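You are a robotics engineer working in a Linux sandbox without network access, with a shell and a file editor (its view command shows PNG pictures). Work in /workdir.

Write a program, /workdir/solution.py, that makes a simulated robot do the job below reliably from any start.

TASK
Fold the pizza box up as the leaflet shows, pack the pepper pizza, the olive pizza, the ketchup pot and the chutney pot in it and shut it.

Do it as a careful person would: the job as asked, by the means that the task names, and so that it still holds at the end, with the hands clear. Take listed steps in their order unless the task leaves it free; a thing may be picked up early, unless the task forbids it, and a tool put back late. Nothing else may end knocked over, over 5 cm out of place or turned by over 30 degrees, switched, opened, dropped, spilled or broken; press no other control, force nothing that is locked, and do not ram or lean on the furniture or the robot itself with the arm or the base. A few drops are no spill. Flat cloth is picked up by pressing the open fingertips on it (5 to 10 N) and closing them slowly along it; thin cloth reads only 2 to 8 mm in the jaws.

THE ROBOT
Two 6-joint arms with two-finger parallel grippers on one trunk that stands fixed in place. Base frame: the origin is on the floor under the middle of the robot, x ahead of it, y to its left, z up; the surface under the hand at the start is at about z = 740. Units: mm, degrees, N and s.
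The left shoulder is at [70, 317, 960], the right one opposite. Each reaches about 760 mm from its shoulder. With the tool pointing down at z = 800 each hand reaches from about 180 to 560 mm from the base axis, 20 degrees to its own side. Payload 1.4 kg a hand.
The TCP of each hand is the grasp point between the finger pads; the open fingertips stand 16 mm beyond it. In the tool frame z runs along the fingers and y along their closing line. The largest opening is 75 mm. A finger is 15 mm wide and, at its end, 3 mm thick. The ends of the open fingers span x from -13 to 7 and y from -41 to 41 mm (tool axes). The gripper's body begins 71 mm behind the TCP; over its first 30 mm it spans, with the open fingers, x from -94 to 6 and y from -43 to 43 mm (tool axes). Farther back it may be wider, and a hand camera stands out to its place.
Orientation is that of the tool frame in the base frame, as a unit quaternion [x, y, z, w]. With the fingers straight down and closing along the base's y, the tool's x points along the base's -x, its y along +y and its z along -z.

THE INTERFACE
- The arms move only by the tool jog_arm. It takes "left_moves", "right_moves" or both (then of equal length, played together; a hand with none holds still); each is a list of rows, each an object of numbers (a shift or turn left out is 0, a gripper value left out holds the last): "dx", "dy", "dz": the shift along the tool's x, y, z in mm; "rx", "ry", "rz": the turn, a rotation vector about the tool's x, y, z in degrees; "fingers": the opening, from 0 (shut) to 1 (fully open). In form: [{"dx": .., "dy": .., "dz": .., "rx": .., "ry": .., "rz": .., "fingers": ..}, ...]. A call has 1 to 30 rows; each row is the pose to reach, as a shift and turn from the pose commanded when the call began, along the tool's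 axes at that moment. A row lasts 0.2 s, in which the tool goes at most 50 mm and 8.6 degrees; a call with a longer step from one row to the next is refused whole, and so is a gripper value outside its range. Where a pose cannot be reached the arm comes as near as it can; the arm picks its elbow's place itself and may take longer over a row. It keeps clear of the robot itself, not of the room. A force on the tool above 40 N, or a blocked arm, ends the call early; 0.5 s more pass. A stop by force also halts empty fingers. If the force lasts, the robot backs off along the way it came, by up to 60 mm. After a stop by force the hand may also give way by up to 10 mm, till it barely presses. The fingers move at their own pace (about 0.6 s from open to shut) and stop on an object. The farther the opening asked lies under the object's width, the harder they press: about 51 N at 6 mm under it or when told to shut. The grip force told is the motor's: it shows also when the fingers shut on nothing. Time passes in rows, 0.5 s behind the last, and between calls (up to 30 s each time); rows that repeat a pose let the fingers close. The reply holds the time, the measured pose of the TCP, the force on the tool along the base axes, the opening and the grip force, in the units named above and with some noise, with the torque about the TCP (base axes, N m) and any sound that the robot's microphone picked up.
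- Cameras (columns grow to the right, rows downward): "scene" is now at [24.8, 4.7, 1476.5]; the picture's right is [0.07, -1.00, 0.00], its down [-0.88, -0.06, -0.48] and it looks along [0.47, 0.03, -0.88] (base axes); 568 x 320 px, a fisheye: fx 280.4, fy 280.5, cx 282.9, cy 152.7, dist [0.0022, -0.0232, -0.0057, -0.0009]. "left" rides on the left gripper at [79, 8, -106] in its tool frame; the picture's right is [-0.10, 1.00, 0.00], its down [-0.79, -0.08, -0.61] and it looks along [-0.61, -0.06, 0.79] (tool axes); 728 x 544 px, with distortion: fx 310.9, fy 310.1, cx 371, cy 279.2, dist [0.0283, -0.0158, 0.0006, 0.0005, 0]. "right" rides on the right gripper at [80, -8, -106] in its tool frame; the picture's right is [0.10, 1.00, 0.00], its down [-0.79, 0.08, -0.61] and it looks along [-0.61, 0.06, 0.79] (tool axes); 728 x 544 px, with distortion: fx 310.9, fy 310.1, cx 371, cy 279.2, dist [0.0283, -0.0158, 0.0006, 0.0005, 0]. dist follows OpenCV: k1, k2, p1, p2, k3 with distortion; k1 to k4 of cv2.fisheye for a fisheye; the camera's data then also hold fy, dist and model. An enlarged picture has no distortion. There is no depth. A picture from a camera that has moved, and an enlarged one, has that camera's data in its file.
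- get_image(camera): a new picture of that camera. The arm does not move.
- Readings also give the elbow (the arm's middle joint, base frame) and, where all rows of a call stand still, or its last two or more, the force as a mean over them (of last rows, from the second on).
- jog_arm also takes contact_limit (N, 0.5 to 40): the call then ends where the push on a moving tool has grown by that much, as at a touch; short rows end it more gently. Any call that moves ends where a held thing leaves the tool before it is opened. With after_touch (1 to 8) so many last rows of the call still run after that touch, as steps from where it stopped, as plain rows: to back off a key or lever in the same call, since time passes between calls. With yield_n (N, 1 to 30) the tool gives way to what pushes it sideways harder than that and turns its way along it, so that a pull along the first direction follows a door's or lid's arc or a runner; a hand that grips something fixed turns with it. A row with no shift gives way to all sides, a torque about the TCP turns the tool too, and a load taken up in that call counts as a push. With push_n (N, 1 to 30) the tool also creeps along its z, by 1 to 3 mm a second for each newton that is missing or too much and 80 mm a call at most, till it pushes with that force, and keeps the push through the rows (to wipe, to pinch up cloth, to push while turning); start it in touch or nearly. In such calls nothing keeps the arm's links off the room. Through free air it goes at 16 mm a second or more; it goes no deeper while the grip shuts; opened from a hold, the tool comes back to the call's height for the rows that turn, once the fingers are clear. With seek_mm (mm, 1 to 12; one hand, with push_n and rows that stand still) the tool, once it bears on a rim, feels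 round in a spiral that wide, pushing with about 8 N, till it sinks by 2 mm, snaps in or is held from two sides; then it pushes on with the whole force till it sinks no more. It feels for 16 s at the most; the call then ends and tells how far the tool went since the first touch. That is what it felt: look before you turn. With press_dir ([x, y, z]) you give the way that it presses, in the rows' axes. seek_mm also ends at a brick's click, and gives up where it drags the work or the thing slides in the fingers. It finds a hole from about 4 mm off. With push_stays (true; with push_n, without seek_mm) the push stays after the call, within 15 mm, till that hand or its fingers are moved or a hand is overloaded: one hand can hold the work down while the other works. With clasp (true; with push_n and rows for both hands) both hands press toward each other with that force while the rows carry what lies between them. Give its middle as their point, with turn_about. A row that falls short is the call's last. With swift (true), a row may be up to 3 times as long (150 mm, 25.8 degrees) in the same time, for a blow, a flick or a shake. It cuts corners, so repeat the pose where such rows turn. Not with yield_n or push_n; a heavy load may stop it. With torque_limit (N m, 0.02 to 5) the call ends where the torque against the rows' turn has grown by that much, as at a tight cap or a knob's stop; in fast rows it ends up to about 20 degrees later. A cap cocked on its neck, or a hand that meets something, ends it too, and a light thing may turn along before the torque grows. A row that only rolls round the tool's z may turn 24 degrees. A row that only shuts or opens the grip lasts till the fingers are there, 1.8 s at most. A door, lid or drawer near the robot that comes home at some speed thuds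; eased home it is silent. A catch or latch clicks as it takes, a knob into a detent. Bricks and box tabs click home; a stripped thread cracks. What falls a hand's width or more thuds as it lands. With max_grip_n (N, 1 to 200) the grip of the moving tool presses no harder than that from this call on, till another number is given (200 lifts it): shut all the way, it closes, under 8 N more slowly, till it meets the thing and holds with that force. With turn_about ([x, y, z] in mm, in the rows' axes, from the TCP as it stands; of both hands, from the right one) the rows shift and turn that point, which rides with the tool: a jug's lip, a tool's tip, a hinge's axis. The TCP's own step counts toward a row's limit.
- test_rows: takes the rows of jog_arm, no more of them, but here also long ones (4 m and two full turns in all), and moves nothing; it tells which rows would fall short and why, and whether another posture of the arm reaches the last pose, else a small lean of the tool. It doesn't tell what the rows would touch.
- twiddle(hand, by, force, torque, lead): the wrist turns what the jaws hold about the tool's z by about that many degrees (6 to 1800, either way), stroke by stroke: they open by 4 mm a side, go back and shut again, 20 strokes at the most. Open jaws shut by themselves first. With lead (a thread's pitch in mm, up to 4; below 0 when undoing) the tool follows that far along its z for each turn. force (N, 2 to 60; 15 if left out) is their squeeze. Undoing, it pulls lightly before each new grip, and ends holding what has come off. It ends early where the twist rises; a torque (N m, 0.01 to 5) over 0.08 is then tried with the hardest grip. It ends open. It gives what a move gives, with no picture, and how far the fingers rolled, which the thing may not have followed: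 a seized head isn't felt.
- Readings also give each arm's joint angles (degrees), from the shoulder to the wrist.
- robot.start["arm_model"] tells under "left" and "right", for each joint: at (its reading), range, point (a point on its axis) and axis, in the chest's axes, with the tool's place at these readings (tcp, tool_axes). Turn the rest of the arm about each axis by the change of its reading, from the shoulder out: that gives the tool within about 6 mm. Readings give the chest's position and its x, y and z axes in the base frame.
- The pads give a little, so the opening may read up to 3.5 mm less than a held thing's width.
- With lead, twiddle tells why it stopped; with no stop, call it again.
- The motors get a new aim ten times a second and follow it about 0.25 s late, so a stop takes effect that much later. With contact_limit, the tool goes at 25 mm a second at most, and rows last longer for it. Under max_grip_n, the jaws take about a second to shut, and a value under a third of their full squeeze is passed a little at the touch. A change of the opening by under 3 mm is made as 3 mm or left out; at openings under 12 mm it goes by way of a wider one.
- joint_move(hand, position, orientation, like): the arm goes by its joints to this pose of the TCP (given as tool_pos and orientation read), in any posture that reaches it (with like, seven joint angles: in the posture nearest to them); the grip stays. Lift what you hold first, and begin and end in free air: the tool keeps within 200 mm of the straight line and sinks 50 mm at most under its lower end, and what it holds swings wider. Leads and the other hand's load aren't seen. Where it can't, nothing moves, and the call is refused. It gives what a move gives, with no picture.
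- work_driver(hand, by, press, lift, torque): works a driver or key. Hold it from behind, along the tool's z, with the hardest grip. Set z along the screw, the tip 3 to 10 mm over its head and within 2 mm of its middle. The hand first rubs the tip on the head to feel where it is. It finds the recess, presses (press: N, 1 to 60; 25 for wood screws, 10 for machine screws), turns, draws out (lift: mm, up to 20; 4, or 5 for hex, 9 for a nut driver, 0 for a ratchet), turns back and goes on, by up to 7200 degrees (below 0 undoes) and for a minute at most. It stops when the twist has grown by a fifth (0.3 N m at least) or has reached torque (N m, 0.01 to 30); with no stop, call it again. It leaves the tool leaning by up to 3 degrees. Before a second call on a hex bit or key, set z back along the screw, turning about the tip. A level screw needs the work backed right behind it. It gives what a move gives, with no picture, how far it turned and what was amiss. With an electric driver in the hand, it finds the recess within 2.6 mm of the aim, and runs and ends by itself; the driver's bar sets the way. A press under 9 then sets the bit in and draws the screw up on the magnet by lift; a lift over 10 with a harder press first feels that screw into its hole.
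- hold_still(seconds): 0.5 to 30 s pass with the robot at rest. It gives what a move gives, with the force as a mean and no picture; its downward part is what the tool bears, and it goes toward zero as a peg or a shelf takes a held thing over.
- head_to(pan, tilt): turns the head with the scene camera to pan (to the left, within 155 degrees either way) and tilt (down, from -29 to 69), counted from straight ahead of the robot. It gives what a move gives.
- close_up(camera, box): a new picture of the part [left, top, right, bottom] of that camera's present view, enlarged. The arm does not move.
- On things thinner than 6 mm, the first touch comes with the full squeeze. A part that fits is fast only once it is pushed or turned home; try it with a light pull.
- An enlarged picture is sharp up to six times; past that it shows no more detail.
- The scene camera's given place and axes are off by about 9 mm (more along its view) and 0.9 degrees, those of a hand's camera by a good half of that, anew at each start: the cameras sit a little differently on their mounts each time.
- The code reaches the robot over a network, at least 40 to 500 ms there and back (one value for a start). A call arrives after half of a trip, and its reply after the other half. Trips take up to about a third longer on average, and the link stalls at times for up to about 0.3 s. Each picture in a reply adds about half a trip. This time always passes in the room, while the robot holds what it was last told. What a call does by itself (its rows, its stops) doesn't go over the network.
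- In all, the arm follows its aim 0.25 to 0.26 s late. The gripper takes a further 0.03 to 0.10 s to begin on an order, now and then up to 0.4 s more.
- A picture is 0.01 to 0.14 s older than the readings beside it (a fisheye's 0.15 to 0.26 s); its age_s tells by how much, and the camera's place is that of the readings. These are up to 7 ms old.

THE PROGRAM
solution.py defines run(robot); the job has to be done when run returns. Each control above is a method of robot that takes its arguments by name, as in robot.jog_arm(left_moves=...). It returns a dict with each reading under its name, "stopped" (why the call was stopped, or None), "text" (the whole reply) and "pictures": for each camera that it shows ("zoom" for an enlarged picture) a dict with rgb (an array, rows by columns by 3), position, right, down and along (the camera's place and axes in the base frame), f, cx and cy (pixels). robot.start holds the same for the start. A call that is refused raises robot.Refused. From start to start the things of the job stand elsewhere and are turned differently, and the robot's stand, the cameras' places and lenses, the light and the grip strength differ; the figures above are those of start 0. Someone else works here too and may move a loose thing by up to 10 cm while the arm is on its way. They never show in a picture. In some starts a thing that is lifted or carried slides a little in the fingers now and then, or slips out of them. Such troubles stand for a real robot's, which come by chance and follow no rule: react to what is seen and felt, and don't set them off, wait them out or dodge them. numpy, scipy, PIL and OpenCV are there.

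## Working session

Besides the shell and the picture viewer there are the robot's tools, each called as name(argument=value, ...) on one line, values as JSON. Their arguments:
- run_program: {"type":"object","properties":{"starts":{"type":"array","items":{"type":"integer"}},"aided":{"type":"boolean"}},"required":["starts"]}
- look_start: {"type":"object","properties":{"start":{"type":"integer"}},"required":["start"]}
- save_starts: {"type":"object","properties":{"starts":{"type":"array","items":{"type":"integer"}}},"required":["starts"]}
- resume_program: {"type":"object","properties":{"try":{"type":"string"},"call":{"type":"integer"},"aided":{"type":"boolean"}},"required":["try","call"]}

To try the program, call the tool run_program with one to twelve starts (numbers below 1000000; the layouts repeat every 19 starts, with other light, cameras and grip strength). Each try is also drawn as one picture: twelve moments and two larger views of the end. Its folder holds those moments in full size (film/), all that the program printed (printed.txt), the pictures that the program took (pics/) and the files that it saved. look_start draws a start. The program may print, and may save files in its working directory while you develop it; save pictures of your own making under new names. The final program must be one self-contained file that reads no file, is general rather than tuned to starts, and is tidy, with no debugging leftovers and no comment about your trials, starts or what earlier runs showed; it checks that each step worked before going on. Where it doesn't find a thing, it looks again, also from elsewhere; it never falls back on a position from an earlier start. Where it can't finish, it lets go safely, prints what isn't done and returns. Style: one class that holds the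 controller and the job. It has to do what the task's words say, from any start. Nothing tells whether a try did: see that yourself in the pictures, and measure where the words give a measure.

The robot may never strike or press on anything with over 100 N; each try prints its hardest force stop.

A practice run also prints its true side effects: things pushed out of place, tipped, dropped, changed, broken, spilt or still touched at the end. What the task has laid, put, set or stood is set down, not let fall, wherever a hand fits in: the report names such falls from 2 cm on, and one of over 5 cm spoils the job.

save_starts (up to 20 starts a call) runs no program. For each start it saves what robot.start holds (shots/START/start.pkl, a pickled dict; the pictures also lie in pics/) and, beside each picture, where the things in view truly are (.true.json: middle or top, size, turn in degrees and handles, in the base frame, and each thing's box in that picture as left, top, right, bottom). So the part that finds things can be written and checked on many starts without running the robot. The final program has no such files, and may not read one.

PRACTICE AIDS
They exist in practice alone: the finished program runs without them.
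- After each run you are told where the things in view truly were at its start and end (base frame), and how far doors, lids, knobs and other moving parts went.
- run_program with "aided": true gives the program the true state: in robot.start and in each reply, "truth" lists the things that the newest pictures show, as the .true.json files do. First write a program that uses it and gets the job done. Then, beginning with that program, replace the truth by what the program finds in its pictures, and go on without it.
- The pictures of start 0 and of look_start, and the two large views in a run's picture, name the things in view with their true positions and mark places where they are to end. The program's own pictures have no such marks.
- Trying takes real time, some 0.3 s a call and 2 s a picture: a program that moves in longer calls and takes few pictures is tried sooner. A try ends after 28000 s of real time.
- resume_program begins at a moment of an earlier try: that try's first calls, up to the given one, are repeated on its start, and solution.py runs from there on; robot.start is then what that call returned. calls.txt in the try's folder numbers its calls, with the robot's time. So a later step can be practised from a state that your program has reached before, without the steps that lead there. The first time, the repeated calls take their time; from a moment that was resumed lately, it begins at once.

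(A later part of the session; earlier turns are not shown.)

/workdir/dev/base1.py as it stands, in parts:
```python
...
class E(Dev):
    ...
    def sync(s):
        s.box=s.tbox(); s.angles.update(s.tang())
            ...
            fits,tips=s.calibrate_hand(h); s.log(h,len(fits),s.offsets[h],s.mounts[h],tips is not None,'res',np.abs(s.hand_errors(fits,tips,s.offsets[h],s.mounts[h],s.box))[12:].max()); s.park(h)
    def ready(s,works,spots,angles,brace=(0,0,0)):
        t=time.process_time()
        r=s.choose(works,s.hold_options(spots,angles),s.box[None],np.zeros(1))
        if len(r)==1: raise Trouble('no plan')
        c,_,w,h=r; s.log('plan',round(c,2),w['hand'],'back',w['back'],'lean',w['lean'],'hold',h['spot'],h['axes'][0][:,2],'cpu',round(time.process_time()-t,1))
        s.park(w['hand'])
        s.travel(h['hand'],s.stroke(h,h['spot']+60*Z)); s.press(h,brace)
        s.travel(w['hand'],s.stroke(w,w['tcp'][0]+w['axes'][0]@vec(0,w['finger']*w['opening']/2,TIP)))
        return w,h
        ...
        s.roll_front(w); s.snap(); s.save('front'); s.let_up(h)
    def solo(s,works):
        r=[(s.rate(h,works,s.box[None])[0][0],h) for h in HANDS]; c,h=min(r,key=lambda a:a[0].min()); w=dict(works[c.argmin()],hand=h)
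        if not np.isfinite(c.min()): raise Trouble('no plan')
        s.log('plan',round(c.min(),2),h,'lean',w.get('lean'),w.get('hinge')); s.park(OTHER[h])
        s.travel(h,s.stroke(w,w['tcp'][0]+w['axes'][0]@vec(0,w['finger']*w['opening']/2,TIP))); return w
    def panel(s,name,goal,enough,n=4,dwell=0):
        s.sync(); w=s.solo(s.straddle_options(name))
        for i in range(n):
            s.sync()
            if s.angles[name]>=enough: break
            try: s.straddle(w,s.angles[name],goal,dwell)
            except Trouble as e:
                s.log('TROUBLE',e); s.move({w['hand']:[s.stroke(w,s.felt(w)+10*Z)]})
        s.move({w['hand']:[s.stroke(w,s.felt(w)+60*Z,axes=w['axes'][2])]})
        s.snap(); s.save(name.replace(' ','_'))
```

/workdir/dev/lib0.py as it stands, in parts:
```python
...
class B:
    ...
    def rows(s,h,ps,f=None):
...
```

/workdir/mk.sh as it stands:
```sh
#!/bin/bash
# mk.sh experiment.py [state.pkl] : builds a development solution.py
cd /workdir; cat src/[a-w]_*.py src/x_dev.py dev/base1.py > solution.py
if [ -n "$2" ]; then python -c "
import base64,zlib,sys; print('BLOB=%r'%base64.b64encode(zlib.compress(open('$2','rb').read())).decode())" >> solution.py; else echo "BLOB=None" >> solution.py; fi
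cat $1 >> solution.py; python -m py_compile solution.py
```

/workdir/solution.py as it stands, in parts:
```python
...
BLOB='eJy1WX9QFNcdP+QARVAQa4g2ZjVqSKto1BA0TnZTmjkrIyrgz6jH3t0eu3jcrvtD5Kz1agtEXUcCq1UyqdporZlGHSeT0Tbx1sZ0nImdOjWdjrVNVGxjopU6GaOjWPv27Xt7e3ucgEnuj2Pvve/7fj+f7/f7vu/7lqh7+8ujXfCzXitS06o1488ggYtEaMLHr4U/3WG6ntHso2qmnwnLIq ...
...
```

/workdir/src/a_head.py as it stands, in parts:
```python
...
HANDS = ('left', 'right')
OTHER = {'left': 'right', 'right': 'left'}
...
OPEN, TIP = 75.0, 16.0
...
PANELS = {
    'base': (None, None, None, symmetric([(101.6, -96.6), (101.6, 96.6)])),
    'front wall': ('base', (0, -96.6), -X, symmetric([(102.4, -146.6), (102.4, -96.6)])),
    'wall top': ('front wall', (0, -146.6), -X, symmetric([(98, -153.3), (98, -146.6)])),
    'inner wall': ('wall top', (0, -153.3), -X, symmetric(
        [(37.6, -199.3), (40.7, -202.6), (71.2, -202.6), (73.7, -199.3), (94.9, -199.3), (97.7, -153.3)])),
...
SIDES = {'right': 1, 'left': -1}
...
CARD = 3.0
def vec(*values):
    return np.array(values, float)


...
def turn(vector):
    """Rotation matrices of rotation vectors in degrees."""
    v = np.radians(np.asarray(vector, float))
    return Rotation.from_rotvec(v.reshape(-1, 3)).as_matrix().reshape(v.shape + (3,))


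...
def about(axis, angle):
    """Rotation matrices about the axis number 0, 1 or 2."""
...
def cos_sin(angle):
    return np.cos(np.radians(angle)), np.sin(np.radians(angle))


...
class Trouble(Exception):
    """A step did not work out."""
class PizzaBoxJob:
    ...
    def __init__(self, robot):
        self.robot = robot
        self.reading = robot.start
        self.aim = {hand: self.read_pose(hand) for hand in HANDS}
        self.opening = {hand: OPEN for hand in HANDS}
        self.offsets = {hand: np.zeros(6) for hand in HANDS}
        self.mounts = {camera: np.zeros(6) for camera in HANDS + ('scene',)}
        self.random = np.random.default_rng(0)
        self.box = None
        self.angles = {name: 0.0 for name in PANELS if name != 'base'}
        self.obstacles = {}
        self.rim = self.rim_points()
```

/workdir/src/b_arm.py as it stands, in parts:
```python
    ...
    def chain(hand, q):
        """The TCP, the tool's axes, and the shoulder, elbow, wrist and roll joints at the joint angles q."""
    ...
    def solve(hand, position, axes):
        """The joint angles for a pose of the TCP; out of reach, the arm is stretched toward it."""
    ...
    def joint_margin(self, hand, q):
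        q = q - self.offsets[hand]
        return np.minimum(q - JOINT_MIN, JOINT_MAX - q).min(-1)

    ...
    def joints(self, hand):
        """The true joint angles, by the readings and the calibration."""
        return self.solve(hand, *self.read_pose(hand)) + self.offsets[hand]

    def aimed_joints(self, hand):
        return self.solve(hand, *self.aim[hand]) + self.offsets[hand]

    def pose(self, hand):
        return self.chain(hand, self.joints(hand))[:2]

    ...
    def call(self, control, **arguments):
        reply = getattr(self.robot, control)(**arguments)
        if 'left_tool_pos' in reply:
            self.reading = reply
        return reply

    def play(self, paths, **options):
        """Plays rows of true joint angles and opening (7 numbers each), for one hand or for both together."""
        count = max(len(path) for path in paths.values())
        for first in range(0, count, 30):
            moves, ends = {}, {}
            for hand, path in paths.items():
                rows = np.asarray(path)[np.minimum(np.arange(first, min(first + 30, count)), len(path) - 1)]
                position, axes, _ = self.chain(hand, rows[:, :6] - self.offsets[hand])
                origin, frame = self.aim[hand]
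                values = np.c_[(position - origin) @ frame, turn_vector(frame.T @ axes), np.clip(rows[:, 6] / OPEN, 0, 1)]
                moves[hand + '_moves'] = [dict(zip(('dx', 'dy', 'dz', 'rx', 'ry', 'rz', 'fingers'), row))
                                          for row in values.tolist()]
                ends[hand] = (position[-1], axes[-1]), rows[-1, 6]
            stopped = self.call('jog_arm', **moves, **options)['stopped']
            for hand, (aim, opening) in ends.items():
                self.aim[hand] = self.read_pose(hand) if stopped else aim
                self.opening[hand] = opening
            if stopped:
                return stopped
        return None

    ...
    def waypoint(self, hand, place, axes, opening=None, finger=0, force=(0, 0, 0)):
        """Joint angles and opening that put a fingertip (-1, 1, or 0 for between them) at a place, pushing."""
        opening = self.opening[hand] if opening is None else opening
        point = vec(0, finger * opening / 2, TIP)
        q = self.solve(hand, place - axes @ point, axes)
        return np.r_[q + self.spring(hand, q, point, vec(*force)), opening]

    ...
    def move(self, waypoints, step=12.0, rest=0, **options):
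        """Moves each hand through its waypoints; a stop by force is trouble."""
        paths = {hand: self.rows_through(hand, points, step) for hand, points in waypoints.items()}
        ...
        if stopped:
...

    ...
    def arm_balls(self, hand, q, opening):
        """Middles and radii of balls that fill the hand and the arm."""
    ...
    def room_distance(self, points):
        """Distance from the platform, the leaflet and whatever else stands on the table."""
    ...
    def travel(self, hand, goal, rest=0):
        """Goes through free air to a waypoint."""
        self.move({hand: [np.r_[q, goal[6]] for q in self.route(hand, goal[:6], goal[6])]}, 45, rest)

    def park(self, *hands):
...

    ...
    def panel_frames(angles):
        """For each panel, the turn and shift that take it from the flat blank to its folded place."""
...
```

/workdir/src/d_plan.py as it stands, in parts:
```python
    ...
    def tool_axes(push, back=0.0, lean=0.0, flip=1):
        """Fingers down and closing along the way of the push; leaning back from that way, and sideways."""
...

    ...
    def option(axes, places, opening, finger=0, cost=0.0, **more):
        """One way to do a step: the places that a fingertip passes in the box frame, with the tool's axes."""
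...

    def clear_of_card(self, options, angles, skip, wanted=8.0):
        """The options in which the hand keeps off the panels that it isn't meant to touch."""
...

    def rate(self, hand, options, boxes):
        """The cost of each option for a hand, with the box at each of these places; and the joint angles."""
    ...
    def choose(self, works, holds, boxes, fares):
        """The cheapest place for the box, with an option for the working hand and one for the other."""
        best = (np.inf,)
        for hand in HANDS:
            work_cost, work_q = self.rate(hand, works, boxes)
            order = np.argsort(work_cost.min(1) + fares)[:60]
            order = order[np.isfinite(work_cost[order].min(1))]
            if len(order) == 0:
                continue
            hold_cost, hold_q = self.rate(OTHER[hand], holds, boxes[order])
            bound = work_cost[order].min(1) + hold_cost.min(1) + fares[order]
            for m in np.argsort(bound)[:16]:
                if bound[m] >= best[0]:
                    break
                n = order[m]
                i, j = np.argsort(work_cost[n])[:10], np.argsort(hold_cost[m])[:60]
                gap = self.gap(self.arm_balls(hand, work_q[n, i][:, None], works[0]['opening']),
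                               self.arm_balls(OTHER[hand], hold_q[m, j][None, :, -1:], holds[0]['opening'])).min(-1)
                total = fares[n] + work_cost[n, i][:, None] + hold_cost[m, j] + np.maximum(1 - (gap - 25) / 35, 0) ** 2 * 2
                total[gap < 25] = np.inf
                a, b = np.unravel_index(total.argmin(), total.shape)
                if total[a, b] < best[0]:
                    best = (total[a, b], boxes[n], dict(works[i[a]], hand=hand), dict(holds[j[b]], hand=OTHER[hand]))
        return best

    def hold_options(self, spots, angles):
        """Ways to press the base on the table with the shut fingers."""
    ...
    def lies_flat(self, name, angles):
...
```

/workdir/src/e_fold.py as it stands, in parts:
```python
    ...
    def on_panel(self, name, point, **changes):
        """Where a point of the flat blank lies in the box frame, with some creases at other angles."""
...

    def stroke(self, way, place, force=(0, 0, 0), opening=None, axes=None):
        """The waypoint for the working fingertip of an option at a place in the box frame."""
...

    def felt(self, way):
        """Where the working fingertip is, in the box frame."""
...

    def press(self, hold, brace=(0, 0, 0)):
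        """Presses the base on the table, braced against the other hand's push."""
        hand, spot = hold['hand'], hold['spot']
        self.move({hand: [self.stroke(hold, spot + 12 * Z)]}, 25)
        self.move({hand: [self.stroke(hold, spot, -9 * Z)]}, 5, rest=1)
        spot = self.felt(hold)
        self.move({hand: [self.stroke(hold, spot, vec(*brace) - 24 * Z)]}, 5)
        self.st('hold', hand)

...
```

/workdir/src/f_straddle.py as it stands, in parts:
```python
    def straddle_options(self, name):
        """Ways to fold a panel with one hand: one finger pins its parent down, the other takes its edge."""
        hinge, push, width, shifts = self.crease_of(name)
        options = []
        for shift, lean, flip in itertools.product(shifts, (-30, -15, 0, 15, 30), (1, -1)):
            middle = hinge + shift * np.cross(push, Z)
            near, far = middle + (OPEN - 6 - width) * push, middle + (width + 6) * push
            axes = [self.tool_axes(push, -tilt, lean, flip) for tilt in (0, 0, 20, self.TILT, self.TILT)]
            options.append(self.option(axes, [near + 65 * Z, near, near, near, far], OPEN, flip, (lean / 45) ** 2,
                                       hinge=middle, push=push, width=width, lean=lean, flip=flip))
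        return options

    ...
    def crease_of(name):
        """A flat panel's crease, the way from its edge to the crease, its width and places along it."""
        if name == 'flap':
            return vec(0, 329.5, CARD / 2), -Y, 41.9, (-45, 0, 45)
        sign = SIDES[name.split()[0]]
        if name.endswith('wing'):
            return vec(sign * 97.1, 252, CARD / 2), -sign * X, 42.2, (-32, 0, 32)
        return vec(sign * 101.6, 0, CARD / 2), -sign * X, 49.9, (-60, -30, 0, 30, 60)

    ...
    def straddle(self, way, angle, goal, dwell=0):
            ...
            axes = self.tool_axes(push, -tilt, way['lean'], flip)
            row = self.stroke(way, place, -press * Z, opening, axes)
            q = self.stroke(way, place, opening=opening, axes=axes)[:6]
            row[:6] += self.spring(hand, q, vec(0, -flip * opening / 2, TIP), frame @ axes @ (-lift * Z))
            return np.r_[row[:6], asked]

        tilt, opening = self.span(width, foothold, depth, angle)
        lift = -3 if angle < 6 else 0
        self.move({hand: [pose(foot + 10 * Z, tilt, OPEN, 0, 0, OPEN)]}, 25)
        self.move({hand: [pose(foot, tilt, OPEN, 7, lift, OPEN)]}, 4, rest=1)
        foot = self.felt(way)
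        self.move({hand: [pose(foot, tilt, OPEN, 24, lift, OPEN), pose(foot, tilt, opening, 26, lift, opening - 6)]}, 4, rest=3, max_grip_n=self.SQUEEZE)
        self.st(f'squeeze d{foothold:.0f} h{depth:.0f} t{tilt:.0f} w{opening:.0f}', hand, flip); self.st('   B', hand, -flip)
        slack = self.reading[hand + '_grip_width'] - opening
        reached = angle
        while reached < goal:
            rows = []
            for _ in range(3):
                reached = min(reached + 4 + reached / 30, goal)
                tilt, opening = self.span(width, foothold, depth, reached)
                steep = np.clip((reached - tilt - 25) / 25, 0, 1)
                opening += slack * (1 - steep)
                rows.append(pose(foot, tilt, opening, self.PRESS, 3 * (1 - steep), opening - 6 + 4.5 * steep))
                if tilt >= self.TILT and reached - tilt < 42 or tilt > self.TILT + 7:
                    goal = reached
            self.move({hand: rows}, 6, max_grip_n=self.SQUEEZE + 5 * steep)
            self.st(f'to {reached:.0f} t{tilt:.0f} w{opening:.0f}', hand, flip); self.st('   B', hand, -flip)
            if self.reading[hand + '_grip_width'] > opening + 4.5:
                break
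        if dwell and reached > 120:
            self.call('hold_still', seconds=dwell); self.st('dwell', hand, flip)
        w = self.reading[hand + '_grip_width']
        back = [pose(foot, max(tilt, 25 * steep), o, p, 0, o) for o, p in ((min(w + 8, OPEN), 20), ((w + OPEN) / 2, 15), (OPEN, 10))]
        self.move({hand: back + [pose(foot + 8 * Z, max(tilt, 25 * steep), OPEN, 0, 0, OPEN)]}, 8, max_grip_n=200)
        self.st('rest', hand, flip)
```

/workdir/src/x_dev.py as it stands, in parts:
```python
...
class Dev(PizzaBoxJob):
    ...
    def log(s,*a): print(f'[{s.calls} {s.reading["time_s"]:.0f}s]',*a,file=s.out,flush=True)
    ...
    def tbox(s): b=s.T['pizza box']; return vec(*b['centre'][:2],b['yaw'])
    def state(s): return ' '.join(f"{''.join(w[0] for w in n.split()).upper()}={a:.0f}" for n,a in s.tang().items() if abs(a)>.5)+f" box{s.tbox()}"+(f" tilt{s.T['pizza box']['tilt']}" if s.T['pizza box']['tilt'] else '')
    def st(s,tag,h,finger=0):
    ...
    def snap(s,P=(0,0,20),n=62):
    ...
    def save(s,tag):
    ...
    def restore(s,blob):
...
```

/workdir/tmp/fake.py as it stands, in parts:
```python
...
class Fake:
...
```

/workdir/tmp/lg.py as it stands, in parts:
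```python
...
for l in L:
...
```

View /workdir/tmp/a.png

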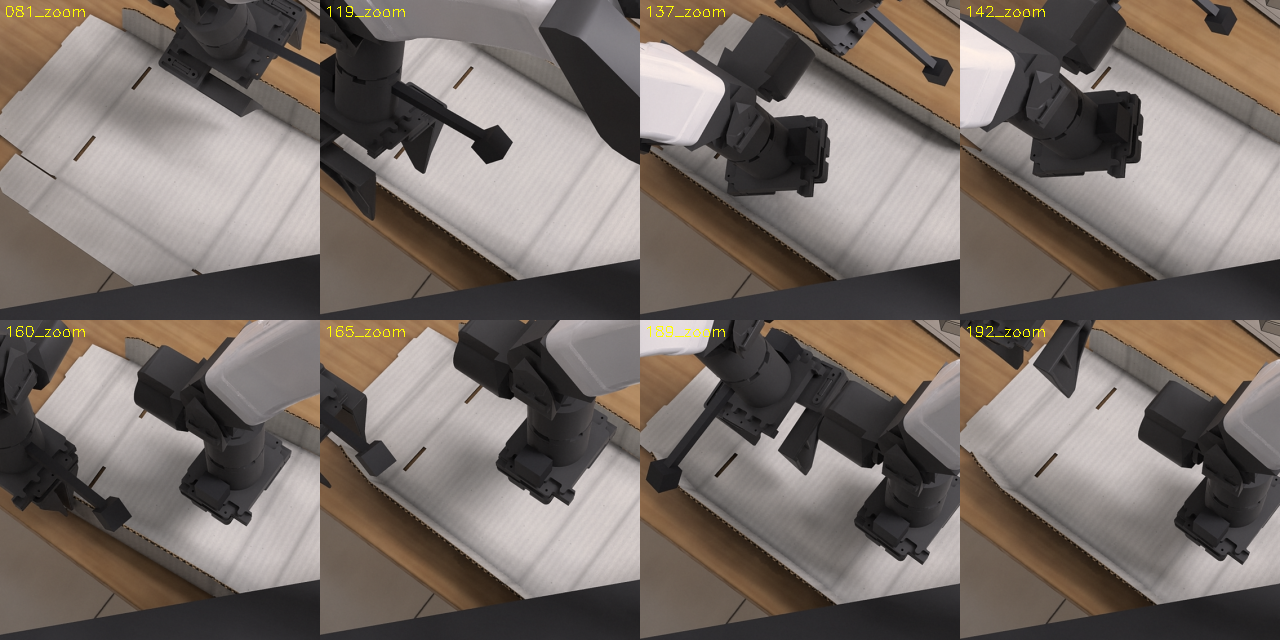

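```bash
cd /workdir
python - <<'E'
s=open('/workdir/src/b_arm.py').read()
s=s.replace("position, axes, _ = self.chain(hand, rows[:, :6] - self.offsets[hand])","position, axes, _ = self.chain(hand, rows[:, :6] - self.offsets[hand] + self.trim[hand])")
s=s.replace("        return self.solve(hand, *self.aim[hand]) + self.offsets[hand]","        return self.solve(hand, *self.aim[hand]) + self.offsets[hand] - self.trim[hand]")
s=s.replace('''        if stopped:
            raise Trouble(f'the arm was stopped: {stopped}')
''','''        if stopped and 'left the tool' not in stopped:
            raise Trouble(f'the arm was stopped: {stopped}')
        return not stopped

    def settle(self, hand, goal, step=20.0):
        """Goes to a waypoint in free air and trims the aim till the joints have got there."""
        self.move({hand: [goal]}, step)
        for _ in range(3):
            lacking = goal[:6] - self.joints(hand)
            tips = [self.chain(hand, q) for q in (goal[:6], goal[:6] - lacking)]
            if np.linalg.norm(tips[0][0] - tips[1][0]) < 1.3 and abs(lacking).max() < 1:
                break
            self.trim[hand] = np.clip(self.trim[hand] + lacking, -3, 3)
            self.play({hand: [goal]})
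''')
s=s.replace('''        """Goes through free air to a waypoint."""
''','''        """Goes through free air to a waypoint."""
        self.trim[hand] = np.zeros(6)
''')
open('/workdir/src/b_arm.py','w').write(s)
s=open('/workdir/src/a_head.py').read()
s=s.replace("        self.mounts =","        self.trim = {hand: np.zeros(6) for hand in HANDS}\n        self.mounts =")
open('/workdir/src/a_head.py','w').write(s)

s=open('/workdir/src/e_fold.py').read()
s=s[:s.index("    def press(self")]+'''    def press(self, hold):
        """Presses the base on the table."""
        hand, spot = hold['hand'], hold['spot']
        self.settle(hand, self.stroke(hold, spot + 10 * Z))
        self.move({hand: [self.stroke(hold, spot - 3 * Z)]}, 5)
        spot = self.felt(hold)
        self.move({hand: [self.stroke(hold, spot, -force * Z) for force in (8, 16, 24)]}, 8)
        self.st('hold', hand)

    def let_up(self, hold):
        spot = self.felt(hold)
        self.move({hold['hand']: [self.stroke(hold, spot, -6 * Z), self.stroke(hold, spot + 5 * Z), self.stroke(hold, spot + 60 * Z)]}, 20)

    def ear_pose(self, ear, flip, angle, side):
        """The place between the fingertips and the tool's axes that hold an ear at these angles of its own and of its side."""
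        sign, end = SIDES[ear.split()[0]], 1 if 'back' in ear else -1
        axes, shift = self.panel_frames({**self.angles, ear: angle, PANELS[ear][0]: side})[ear]
        grasp = np.stack([flip * end * Y, np.cross(-sign * X, flip * end * Y), -sign * X], 1)
        return shift + axes @ vec(sign * 131, end * (93.1 + 40), CARD / 2), axes @ grasp

    def ear_options(self, ear):
        """Ways to take an ear from above and turn it in."""
        options = []
        for flip in (1, -1):
            places, axes = zip(*[self.ear_pose(ear, flip, angle, 86) for angle in (0, 0, 40, 80, 115, 150)])
            options.append(self.option(np.array(axes), [places[0] + 50 * Z, *places[1:]], 36, cost=0.2 * (flip > 0), flip=flip))
        return options

    def fold_ear(self, way, ear, most=150, dwell=8):
        hand, side = way['hand'], self.angles[PANELS[ear][0]]

        def hold(angle, side, opening, height=0.0):
            place, axes = self.ear_pose(ear, way['flip'], angle, side)
            return self.stroke(way, place + height * Z, opening=opening, axes=axes)

        start, upright = self.angles[ear], max(side, 84)
        self.settle(hand, hold(start, side, 36, 30))
        self.move({hand: [hold(start, side, 36), hold(start, side, 0)]}, 12, rest=4, max_grip_n=25)
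        self.st('grip', hand)
        for part in np.array_split(np.linspace(start, most, 24), 3):
            self.move({hand: [hold(angle, upright, 0) for angle in part]}, 12)
            self.st(f'ear {part[-1]:.0f}', hand)
        self.snap()
        self.call('hold_still', seconds=dwell)
        self.move({hand: [hold(angle, upright, 0) for angle in np.linspace(most, 92, 10)] + [hold(90, upright, 30)] * 3 + [hold(90, upright, 30, 55)]}, 15)
        self.st('rest', hand)

    def front_options(self):
        """Ways to push the front wall upright with one finger and to fold its inner wall down with the other."""
        path = [(-152, 75, 14), (-152, 2, 14), (-98, 45, 14), (-98, 22, 0), (-98, 75, 0)]
        return [self.option([self.tool_axes(Y, back, lean, flip) for _, _, back in path], [(x, y, z) for y, z, _ in path], OPEN, -flip,
                            (lean / 45) ** 2 + abs(x) / 100, x=x, lean=lean, flip=flip)
                for x, lean, flip in itertools.product((-20, 0, 20), (-30, -15, 0, 15, 30), (1, -1))]

    def lock_front(self, way):
        hand, x = way['hand'], way['x']

        def spot(y, z, back, opening=OPEN, push=0.0, asked=None):
            axes = self.tool_axes(Y, back, way['lean'], way['flip'])
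            row = self.stroke(way, vec(x, y, z), push * Y, opening, axes)
            return np.r_[row[:6], opening if asked is None else asked]

        def behind(angle, push):
            _, y, z = self.on_panel('front wall', (0, -152, -1), front_wall=angle)
            height = min(z - 4, 16)
            return spot(y + height * 0.25, min(z - height + max(angle - 70, 0) / 2, 45), 14, push=push)

        wall = self.angles['front wall']
        _, y, z = self.on_panel('front wall', (0, -152, -1))
        self.settle(hand, spot(y - 12, z + 15, 14))
        self.move({hand: [spot(y - 12, max(z - 16, 1), 14)]}, 10)
        for part in np.array_split(np.linspace(wall, 90, 12), 3):
            self.move({hand: [behind(angle, 3) for angle in part]}, 8)
            self.st(f'wall {part[-1]:.0f}', hand, way['finger'])
        self.snap()
        for angle, back in ((5, 14), (20, 13), (35, 11), (50, 8), (65, 4), (78, 0), (86, -3)):
            c, s = cos_sin(angle)
            ahead, z = 8.2 + 31 * c + 1.5 * s, 52 - 31 * s + 1.5 * c
            tilt = cos_sin(back)
            self.move({hand: [spot(-98.1, z - ahead * tilt[1] / tilt[0], back, ahead / tilt[0], 4)]}, 6, rest=1, max_grip_n=25)
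            self.st(f'down {angle}', hand, way['finger'])
        self.move({hand: [spot(-98.1, 18, -3, 10, 2, 2)]}, 6, rest=4)
        self.st('pinch', hand, way['finger'])
        self.snap()
        self.move({hand: [spot(-98.1 - gap, 18, 0, 10 + 2 * gap) for gap in (5, 10, 15)] + [spot(-113, 80, 0, 40)]}, 15, max_grip_n=200)
        self.st('rest', hand, way['finger'])
'''
open('/workdir/src/e_fold.py','w').write(s)

s=open('/workdir/src/f_straddle.py').read()
s=s.replace("""        for shift, lean, flip in itertools.product(shifts, (-30, -15, 0, 15, 30), (1, -1)):
""","""        for shift, lean, flip in itertools.product(shifts, (-30, -15, 0, 15, 30), (1, -1)):
            if name.endswith('wall') and (lean > 0 or shift != -flip * (30 + 0.7 * lean)):
                continue
""")
s=s.replace("""        sign = SIDES[name.split()[0]]
""","""        if name.endswith('wall'):
            shifts = (-30, -19.5, -9, 9, 19.5, 30)
            return (vec(0, -149, CARD / 2), Y, 50, shifts) if name == 'inner wall' else (vec(0, -96.6, CARD / 2), Y, 55, shifts)
        sign = SIDES[name.split()[0]]
""")
s=s.replace("""        self.move({hand: [pose(foot + 10 * Z, tilt, OPEN, 0, 0, OPEN)]}, 25)
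        self.move({hand: [pose(foot, tilt, OPEN, 7, lift, OPEN)]}, 4, rest=1)
        foot = self.felt(way)
        self.move({hand: [pose(foot, tilt, OPEN, 24, lift, OPEN), pose(foot, tilt, opening, 26, lift, opening - 6)]}, 4, rest=3, max_grip_n=self.SQUEEZE)
""","""        self.settle(hand, pose(foot + 8 * Z, tilt, OPEN, 0, 0, OPEN))
        self.move({hand: [pose(foot - 3 * Z, tilt, OPEN, 0, 0, OPEN)]}, 4)
        foot = self.felt(way)
        self.move({hand: [pose(foot, tilt, OPEN, 10, lift, OPEN), pose(foot, tilt, OPEN, 24, lift, OPEN), pose(foot, tilt, opening, 26, lift, opening - 6)]}, 6, rest=3, max_grip_n=self.SQUEEZE)
""")
s=s.replace("""            self.move({hand: rows}, 6, max_grip_n=self.SQUEEZE + 5 * steep)
""","""            held = self.move({hand: rows}, 6, max_grip_n=self.SQUEEZE + 5 * steep)
""")
s=s.replace("if self.reading[hand + '_grip_width'] > opening + 4.5:","if not held or self.reading[hand + '_grip_width'] > opening + 4.5:")
open('/workdir/src/f_straddle.py','w').write(s)

s=open('/workdir/dev/base1.py').read()
a=s.index("    def ready("); b=s.index("    def solo(")
s=s[:a]+'''    def ready(s,works,spots,angles):
        t=time.process_time()
        r=s.choose(works,s.hold_options(spots,angles),s.box[None],np.zeros(1))
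        if len(r)==1: raise Trouble('no plan')
        c,_,w,h=r; s.log('plan',round(c,2),w['hand'],{k:w[k] for k in('flip','lean','x') if k in w},'hold',h['spot'],h['axes'][0][:,2],'cpu',round(time.process_time()-t,1))
        s.park(w['hand'])
        s.travel(h['hand'],s.stroke(h,h['spot']+60*Z)); s.press(h)
        s.travel(w['hand'],s.stroke(w,w['tcp'][0]+w['axes'][0]@vec(0,w['finger']*w['opening']/2,TIP)))
        return w,h
    def ear(s,name,**k):
        s.sync()
        w,h=s.ready(s.ear_options(name),[(x,y,0) for x in(-55,0,55) for y in(-55,0,60)],s.angles)
        s.fold_ear(w,name,**k); s.let_up(h); s.snap(); s.save(name.replace(' ','_'))
    def front(s):
        s.sync()
        w,h=s.ready(s.front_options(),[(x,y,0) for x in(-55,0,55) for y in(20,45,70)],s.angles)
        s.lock_front(w); s.let_up(h); s.snap(); s.save('front')
    def bent(s,name): return s.angles[name]+(s.angles['wall top'] if name=='inner wall' else 0)
'''+s[b:]
s=s.replace("if s.angles[name]>=enough","if s.bent(name)>=enough").replace("s.straddle(w,s.angles[name],goal","s.straddle(w,s.bent(name),goal")
open('/workdir/dev/base1.py','w').write(s)
s=open('/workdir/src/x_dev.py').read()
s=s.replace("if abs(a)>.5)","if abs(a-s.__dict__.setdefault('shown',{}).get(n,0))>1.5 and not s.shown.__setitem__(n,a))")
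s+='''    def final(s): s.shown={}; return s.state()
'''
open('/workdir/src/x_dev.py','w').write(s)
E
cat > dev/g3.py <<'E'
def run(robot):
    s=E(robot); s.restore(BLOB)
    try:
        s.ear('left front ear'); s.ear('right front ear')
        s.panel('inner wall',178,90,n=5,dwell=8); s.panel('front wall',75,22,n=3)
        s.front()
    except Trouble as e: print('TROUBLE',e)
    print(s.final())
E
./mk.sh dev/g3.py runs/018_start8/state_right_side.pkl && python tmp/fake.py 8
```

```text
TROUBLE no plan
LS=80 RS=71 box[343. -13. 136.]
```

```bash
cd /workdir && cat > tmp/env.py <<'E'
import sys; sys.path.insert(0,'/workdir'); sys.path.insert(0,'/workdir/tmp')
import os; os.chdir('/workdir/tmp/fk')
from fake import *
from fake import sol as S
globals().update({k:v for k,v in vars(S).items() if not k.startswith('__')})
def mk(st=8):
    s=S.E(Fake(st))
    if S.BLOB: s.restore(S.BLOB)
    s.sync(); return s
E
cat > tmp/t1.py <<'E'
from env import *
s=mk(); print(s.box,{k:v for k,v in s.angles.items() if v})
for ear in ('left front ear','right front ear','left back ear','right back ear'):
  o=s.ear_options(ear)
  for h in HANDS:
    c,q=s.rate(h,o,s.box[None])
    for i in range(2):
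        m,r=s.arm_balls(h,q[0,i],36)
        print(ear,h,o[i]['flip'],c[0,i].round(1),'margin',s.joint_margin(h,q[0,i]),'J6',q[0,i,[0,-1],5],'room',(s.room_distance(m)-r).min().round())
E
python tmp/t1.py
```

```text
[343. -13. 136.] {'right side': 70.7, 'right front ear': -1.2, 'right back ear': -1.2, 'left side': 79.5, 'left front ear': -0.6, 'left back ear': -0.5}
left front ear left 1 inf margin [-8.6 -8.6 -8.6 -8.6 -8.6 -8.6] J6 [-96.4  52.8] room 29.0
left front ear left -1 inf margin [ -8.6  -8.6   0.4 -44.7 -38.1   1.5] J6 [  74.6 -119.1] room 29.0
left front ear right 1 inf margin [-49.  -49.   -8.7  17.2  16.3  15.7] J6 [166.2  16.2] room 51.0
left front ear right -1 inf margin [-11.  -11.  -11.   16.6  -1.7 -41.7] J6 [ -11.8 -160.6] room 28.0
right front ear left 1 inf margin [ 19.3  19.3 -20.9 -62.6 -27.2   8.1] J6 [-101.2  107.4] room 99.0
right front ear left -1 0.0 margin [48.4 51.4 53.4 51.3 53.3 58. ] J6 [ 64.1 -58.6] room 87.0
right front ear right 1 inf margin [-48.3 -48.3  -8.1  18.   17.2  16.6] J6 [-167.1  -17.1] room 52.0
right front ear right -1 inf margin [-11.  -11.  -11.   17.   -2.3 -42.3] J6 [ 11.  159.4] room 28.0
left back ear left 1 inf margin [-8.6 -8.6 -8.6 -8.6 -8.6 -8.6] J6 [102.3 -47. ] room 29.0
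left back ear left -1 inf margin [ -8.6  -8.6  11.5 -32.8 -50.1 -10.2] J6 [-69.1 125.6] room 28.0
left back ear right 1 inf margin [ 38.5  48.9  48.9  49.1  24.2 -11. ] J6 [-21.1 128.2] room 51.0
left back ear right -1 inf margin [-34.7 -34.7 -36.4  11.4  46.4  42.3] J6 [151.9 -41.6] room 60.0
right back ear left 1 inf margin [  4.4   4.4 -35.9 -47.6 -12.2  23. ] J6 [111.1 -97.6] room -22.0
right back ear left -1 inf margin [45.4 55.3 50.  49.  52.  47.4] J6 [-56.  68.] room -67.0
right back ear right 1 inf margin [ 38.8  49.3  49.3  49.5  24.4 -10.7] J6 [  19.7 -129.5] room -22.0
right back ear right -1 inf margin [-34.7 -34.7 -36.2  11.4  46.2  42.6] J6 [-153.5   40.4] room -67.0
```

```bash
cd /workdir && python - <<'E'
s=open('/workdir/src/e_fold.py').read()
a=s.index("    def ear_pose("); b=s.index("        def hold(angle")
s=s[:a]+'''    def ear_pose(self, ear, flip, lean, angle, side):
        """The place between the fingertips and the tool's axes that hold an ear at these angles of its own and of its side."""
        sign, end = SIDES[ear.split()[0]], 1 if 'back' in ear else -1
        axes, shift = self.panel_frames({**self.angles, ear: angle, PANELS[ear][0]: side})[ear]
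        grasp = np.stack([flip * end * Y, np.cross(-sign * X, flip * end * Y), -sign * X], 1) @ about(1, -flip * lean)
        return shift + axes @ vec(sign * 131, end * (93.1 + 40 - lean / 8), CARD / 2), axes @ grasp

    def ear_options(self, ear):
        """Ways to take an ear from above and turn it in, all the way or a part of it."""
        options, start = [], self.angles[ear]
        grasps = [(1, 0), (1, 14), (1, 28), (-1, -24), (-1, -12), (-1, 0), (-1, 12), (-1, 24)]
        for (flip, lean), (most, cost) in itertools.product(grasps, ((145, 0), (132, 0.8), (95, 3))):
            if most > 100 or start < 35:
                places, axes = zip(*[self.ear_pose(ear, flip, lean, angle, 86) for angle in (start, *np.linspace(start, most, 5))])
                options.append(self.option(np.array(axes), [places[0] + 50 * Z, *places[1:]], 36, cost=cost + (lean / 40) ** 2,
                                           flip=flip, lean=lean, most=most))
        return options

    def fold_ear(self, way, ear):
        hand, side, most = way['hand'], self.angles[PANELS[ear][0]], way['most']

'''+s[b:]
s=s.replace("self.ear_pose(ear, way['flip'], angle, side)","self.ear_pose(ear, way['flip'], way['lean'], angle, side)")
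s=s.replace("""        self.call('hold_still', seconds=dwell)
        self.move({hand: [hold(angle, upright, 0) for angle in np.linspace(most, 92, 10)] + [hold(90, upright, 30)] * 3 + [hold(90, upright, 30, 55)]}, 15)
""","""        self.call('hold_still', seconds=8 if most > 140 else 20)
        rest = 0.62 * most
        self.move({hand: [hold(angle, upright, 0) for angle in np.linspace(most, rest, 10)] + [hold(rest, upright, 30)] * 3 + [hold(rest, upright, 30, 55)]}, 15)
""")
open('/workdir/src/e_fold.py','w').write(s)
s=open('/workdir/dev/base1.py').read()
s=s.replace("('flip','lean','x')","('flip','lean','x','most')")
s=s.replace("""        s.sync()
        w,h=s.ready(s.ear_options(name),[(x,y,0) for x in(-55,0,55) for y in(-55,0,60)],s.angles)
        s.fold_ear(w,name,**k); s.let_up(h); s.snap(); s.save(name.replace(' ','_'))
""","""        for i in range(3):
            s.sync()
            if s.angles[name]>72: break
            w,h=s.ready(s.ear_options(name),[(x,y,0) for x in(-55,0,55) for y in(-55,0,60)],s.angles)
            s.fold_ear(w,name,**k); s.let_up(h); s.snap()
        s.save(name.replace(' ','_'))
""")
open('/workdir/dev/base1.py','w').write(s)
E
./mk.sh dev/g3.py runs/018_start8/state_right_side.pkl && python tmp/fake.py 8
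```

```text
[93 214s] plan 4.97 right {'flip': -1, 'lean': -24, 'most': 95} hold [55.  0.  3.] [-0.3  0.  -0.9] cpu 0.1
[119 63s] plan 4.97 right {'flip': -1, 'lean': -24, 'most': 95} hold [55.  0.  3.] [-0.3  0.  -0.9] cpu 0.1
[145 127s] plan 4.97 right {'flip': -1, 'lean': -24, 'most': 95} hold [55.  0.  3.] [-0.3  0.  -0.9] cpu 0.1
[171 191s] plan 0.42 left {'flip': -1, 'lean': -12, 'most': 145} hold [-55.  60.   3.] [-0.2 -0.2 -0.9] cpu 0.1
[198 252s] plan 0.42 left {'flip': -1, 'lean': -12, 'most': 145} hold [-55.  60.   3.] [-0.2 -0.2 -0.9] cpu 0.1
[225 314s] plan 0.42 left {'flip': -1, 'lean': -12, 'most': 145} hold [-55.  60.   3.] [-0.2 -0.2 -0.9] cpu 0.1
[252 377s] plan 0.0 left lean 0 [  30.  -149.     1.5]
[329 611s] plan 0.0 left lean 0 [ 30.  -96.6   1.5]
[376 752s] plan 1.41 left {'flip': -1, 'lean': 0, 'x': 0} hold [ 0. 70.  3.] [ 0.  0. -1.] cpu 0.1
[411 812s] SAVED front call 411
LS=80 RS=71 box[343. -13. 136.]
```

```bash
cd /workdir && cat > src/g_slide.py <<'E'

    def handle_options(self):
        """Ways to take the box by an upright side."""
        options = []
        for (side, sign), y, lean, flip in itertools.product(SIDES.items(), (-55, 0, 55), (-30, -15, 0, 15, 30), (1, -1)):
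            angle = self.angles[side + ' side']
            if angle > 55:
                place = self.on_panel(side + ' side', (sign * 131, y, CARD / 2))
                axes = self.tool_axes(-sign * X, min(90 - angle, 12), lean, flip)
                options.append(self.option(axes, [place + 55 * Z, place], 36, cost=(lean / 45) ** 2 + abs(y - 55) / 300, place=place))
        skip = ['base'] + [name for name in PANELS if name.endswith('side')]
        return self.clear_of_card(options, self.angles, skip) if options else []

    def slide(self, goal):
        """Slides the box over the table by one of its sides, toward a new place."""
        boxes = np.linspace(self.box, goal, 9)
        options = self.handle_options()
        plans = []
        for hand in HANDS:
            cost, q = self.rate(hand, options, boxes)
            cost[1:][abs(np.diff(q[:, :, 1, 5], axis=0)) > 90] = np.inf
            worst = np.maximum.accumulate(cost)
            total = worst + 2.0 * np.arange(9)[::-1, None]
            total[:2] = np.inf
            last, best = np.unravel_index(total.argmin(), total.shape)
            plans.append((total[last, best], last, dict(options[best], hand=hand)))
        cost, last, way = min(plans, key=lambda plan: plan[0])
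        if not np.isfinite(cost):
            raise Trouble('no hand can move the box')
        hand, place = way['hand'], way['place']
        self.park(OTHER[hand])
        self.travel(hand, self.stroke(way, place + 55 * Z))
        self.settle(hand, self.stroke(way, place + 30 * Z))
        self.move({hand: [self.stroke(way, place), self.stroke(way, place, opening=0)]}, 12, rest=4, max_grip_n=25)
        rows = []
        for self.box in np.linspace(boxes[0], boxes[last], 16):
            rows.append(self.stroke(way, place + 3 * Z, opening=0))
        self.move({hand: rows}, 14)
        self.settle(hand, self.stroke(way, place + Z, opening=0))
        self.st('slid', hand)
        self.move({hand: [self.stroke(way, place + Z)] * 3 + [self.stroke(way, place + 55 * Z)]}, 20)
        return last == 8
E
cat > tmp/t1.py <<'E'
from env import *
s=mk(); print(s.box)
for ear in ('left front ear','right front ear'):
  for b in ([343,-13,136],[315,-40,136],[300,-55,136],[290,-30,136],[300,-20,150],[280,-70,140],[300,20,150]):
    r=s.choose(s.ear_options(ear),s.hold_options([(x,y,0) for x in(-55,0,55) for y in(-55,0,60)],s.angles),np.array([b],float),np.zeros(1))
    print(ear,b,r[0].round(1) if len(r)>1 else None, len(r)>1 and [r[2][k] for k in('hand','flip','lean','most')])
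E
./mk.sh dev/g3.py runs/018_start8/state_right_side.pkl && python tmp/t1.py
```

```text
[343. -13. 136.]
left front ear [343, -13, 136] 5.0 ['right', -1, -24, 95]
left front ear [315, -40, 136] 4.2 ['right', -1, -12, 95]
left front ear [300, -55, 136] 3.7 ['right', -1, -12, 95]
left front ear [290, -30, 136] 3.7 ['right', -1, -12, 95]
left front ear [300, -20, 150] 1.8 ['left', 1, 0, 145]
left front ear [280, -70, 140] 4.2 ['right', -1, -12, 95]
left front ear [300, 20, 150] 1.8 ['left', 1, 0, 145]
right front ear [343, -13, 136] 0.4 ['left', -1, -12, 145]
right front ear [315, -40, 136] 0.5 ['left', -1, -24, 145]
right front ear [300, -55, 136] 0.5 ['left', -1, -12, 145]
right front ear [290, -30, 136] 0.7 ['left', -1, -12, 145]
right front ear [300, -20, 150] 2.0 ['left', -1, 0, 145]
right front ear [280, -70, 140] 1.7 ['left', -1, 0, 145]
right front ear [300, 20, 150] 2.0 ['left', -1, 0, 145]
```

```bash
cd /workdir && cp src/e_fold.py tmp/e_fold_G.py && python - <<'E'
s=open('/workdir/src/e_fold.py').read()
a=s.index("    def ear_pose("); b=s.index("    def front_options")
s=s[:a]+'''    def grip_options(self, sides, ys):
        """Ways to take an upright side from above."""
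        options = []
        for side, y, lean, flip in itertools.product(sides, ys, (-32, -16, 0, 16, 32), (1, -1)):
            angle, sign = self.angles[side + ' side'], SIDES[side]
            if angle > 55:
                place = self.on_panel(side + ' side', (sign * 131, y, CARD / 2))
                axes = self.tool_axes(-sign * X, min(90 - angle, 5), lean, flip)
                options.append(self.option(axes, [place + 55 * Z, place], 30, cost=(lean / 60) ** 2, spot=place, side=side))
        skip = [name for name in PANELS if name.endswith('side') or self.lies_flat(name, self.angles) or abs(self.angles[name]) < 20 and name.endswith('ear')]
        return self.clear_of_card(options, self.angles, skip, 4) if options else []

    def grip_side(self, hold):
        """Takes a side and holds it nearly upright, with the box pressed on the table."""
        hand, spot, side = hold['hand'], hold['spot'], hold['side'] + ' side'
        self.settle(hand, self.stroke(hold, spot + 30 * Z))
        self.move({hand: [self.stroke(hold, spot), self.stroke(hold, spot, opening=0)]}, 12, rest=3, max_grip_n=30)
        self.angles[side] = max(self.angles[side], 85)
        spot = self.on_panel(side, (SIDES[hold['side']] * 131, spot[1], CARD / 2))
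        self.move({hand: [self.stroke(hold, spot, -12 * Z, opening=0)]}, 5)
        self.st('hold', hand)

    def let_go(self, hold):
        hand, spot = hold['hand'], self.felt(hold)
        self.move({hand: [self.stroke(hold, spot, opening=0)] + [self.stroke(hold, spot)] * 3 + [self.stroke(hold, spot + 55 * Z)]}, 20)

    @staticmethod
    def finger_reach(axes, direction, depth):
        """How far the shut fingers stand out from their tip in a direction, up to this height above it."""
        height = np.linspace(0, 50, 26)[:, None]
        corners = np.concatenate([np.c_[x0 + dx * height, side * (2 + 0.3 * height), -height]
                                  for x0, dx in ((6, 0), (-6, -1)) for side in (-1, 1)]) @ axes.T
        return (corners[corners[:, 2] <= depth] @ direction).max()

    def round_ear(self, ear, axes, angle, clear=0.0):
        """Where the tip of the shut fingers is when they touch an ear at this angle, and which way they push."""
        sign, end = SIDES[ear.split()[0]], 1 if 'back' in ear else -1
        c, s = cos_sin(angle)
        out, onward = vec(-sign * s, end * c, 0), vec(-sign * c, -end * s, 0)
        middle = (self.finger_reach(axes, out, 10) - self.finger_reach(axes, -out, 10)) / 2
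        ahead = self.finger_reach(axes, onward, 17) + CARD / 2 + clear
        return vec(sign * 104, end * 93.1, 32) + (38 - middle) * out - ahead * onward, onward

    def ear_options(self, ear):
        """Ways to push an ear round with the shut fingers."""
        options = []
        tilts = [(0, 0)] + list(itertools.product((15, 30), range(0, 360, 45)))
        for (tilt, toward), roll in itertools.product(tilts, range(0, 360, 45)):
            axes = turn(tilt * vec(*cos_sin(toward), 0)) @ about(2, roll) @ np.diag([-1.0, 1, -1])
            reach = max(self.finger_reach(axes, vec(*cos_sin(a), 0), 17) for a in range(0, 360, 30))
            if reach < 32:
                places = [self.round_ear(ear, axes, angle, 8)[0] for angle in (0, 60, 120, 180)]
                options.append(self.option(axes, [places[0] + 45 * Z, *places], 0, cost=(tilt / 45) ** 2 + (reach / 35) ** 2))
        return options

    def fold_ear(self, way, ear):
        """Pushes an ear right round, so that it springs back square."""
        hand, start = way['hand'], self.angles[ear]

        def spot(angle, force=0.0, clear=0.0, height=0.0):
            place, onward = self.round_ear(ear, way['axes'][0], angle, clear)
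            return self.stroke(way, place + height * Z, force * onward)

        self.settle(hand, spot(start, 0, 10, 30))
        self.move({hand: [spot(start, 0, 10)]}, 15)
        for part in np.array_split(np.linspace(start, 172, 18), 6):
            self.move({hand: [spot(angle, 3) for angle in part]}, 10)
            self.st(f'ear {part[-1]:.0f}', hand)
        self.snap()
        self.move({hand: [spot(angle) for angle in np.linspace(165, 80, 8)] + [spot(80, height=45)]}, 15)
        self.st('rest', hand)

'''+s[b:]
open('/workdir/src/e_fold.py','w').write(s)
s=open('/workdir/dev/base1.py').read()
a=s.index("    def ready("); b=s.index("    def bent(")
s=s[:a]+'''    def ready(s,works,holds):
        t=time.process_time()
        r=s.choose(works,holds,s.box[None],np.zeros(1))
        if len(r)==1: raise Trouble('no plan')
        c,_,w,h=r; s.log('plan',round(c,2),w['hand'],{k:w[k] for k in('flip','lean','x','most') if k in w},'x',w['axes'][0][:,0],'z',w['axes'][0][:,2],'hold',h['spot'],h['axes'][0][:,2],'cpu',round(time.process_time()-t,1))
        s.park(w['hand'])
        s.travel(h['hand'],s.stroke(h,h['spot']+55*Z)); (s.grip_side if 'side' in h else s.press)(h)
        s.travel(w['hand'],s.stroke(w,w['tcp'][0]+w['axes'][0]@vec(0,w['finger']*w['opening']/2,TIP)))
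        return w,h
    def ear(s,name,n=2):
        for i in range(n):
            s.sync()
            if s.angles[name]>72: break
            end=1 if 'back' in name else -1
            w,h=s.ready(s.ear_options(name),s.grip_options([name.split()[0]] if end<0 else SIDES,[-end*y for y in(20,50,75)]))
            s.fold_ear(w,name); s.let_go(h); s.snap()
        s.save(name.replace(' ','_'))
    def front(s):
        s.sync()
        w,h=s.ready(s.front_options(),s.hold_options([(x,y,0) for x in(-55,0,55) for y in(20,45,70)],s.angles))
        s.lock_front(w); s.let_up(h); s.snap(); s.save('front')
'''+s[b:]
open('/workdir/dev/base1.py','w').write(s)
s=open('/workdir/src/g_slide.py').read()
s=s[:1]+s[s.index("    def slide("):]
s=s.replace("options = self.handle_options()","options = self.grip_options(SIDES, (-55, 0, 55))").replace("way['place']","way['spot']")
open('/workdir/src/g_slide.py','w').write(s)
E
cat > tmp/t1.py <<'E'
from env import *
s=mk(); print(s.box)
for ear in ('left front ear','right front ear','left back ear','right back ear'):
  end=1 if 'back' in ear else -1
  W=s.ear_options(ear); H=s.grip_options([ear.split()[0]] if end<0 else SIDES,[-end*y for y in(20,50,75)]); out=[]
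  for b in ([343,-13,136],[300,-55,136],[400,40,136],[340,0,180],[420,0,180],[340,-150,180],[340,150,180]):
    r=s.choose(W,H,np.array([b],float),np.zeros(1))
    out.append(f"{r[0]:.1f}{r[2]['hand'][0]}" if len(r)>1 else None)
  print(ear,len(W),len(H),out)
E
./mk.sh dev/g3.py runs/018_start8/state_right_side.pkl && python tmp/t1.py
```

```text
[343. -13. 136.]
left front ear 72 30 ['1.4l', '1.0l', '1.1l', '0.7l', '0.8l', '2.6l', '0.7l']
right front ear 72 30 [None, None, None, None, '1.2l', '2.3l', None]
left back ear 72 60 ['0.3r', '0.4r', '0.3r', '0.7r', '0.3r', None, '0.5r']
right back ear 72 60 [None, None, '0.7l', '0.4r', '0.6r', '0.7r', '0.4r']
```

```bash
cd /workdir && python - <<'E'
s=open('/workdir/src/d_plan.py').read()
s=s.replace("i, j = np.argsort(work_cost[n])[:10], np.argsort(hold_cost[m])[:60]","i, j = (np.argsort(cost)[:min(50, np.isfinite(cost).sum())] for cost in (work_cost[n], hold_cost[m]))")
open('/workdir/src/d_plan.py','w').write(s)
E
./mk.sh dev/g3.py runs/018_start8/state_right_side.pkl && time python tmp/t1.py
```

```text
[343. -13. 136.]
left front ear 72 30 ['1.1l', '1.0l', '1.1l', '0.7l', '0.8l', '2.4l', '0.7l']
right front ear 72 30 [None, None, '3.3l', None, '1.2l', '2.3l', None]
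left back ear 72 60 ['0.3r', '0.4r', '0.3r', '0.7r', '0.3r', None, '0.5r']
right back ear 72 60 [None, None, '0.7l', '0.4r', '0.6r', '0.7r', '0.4r']
real	0m1.280s
user	0m1.312s
sys	0m0.172s
```

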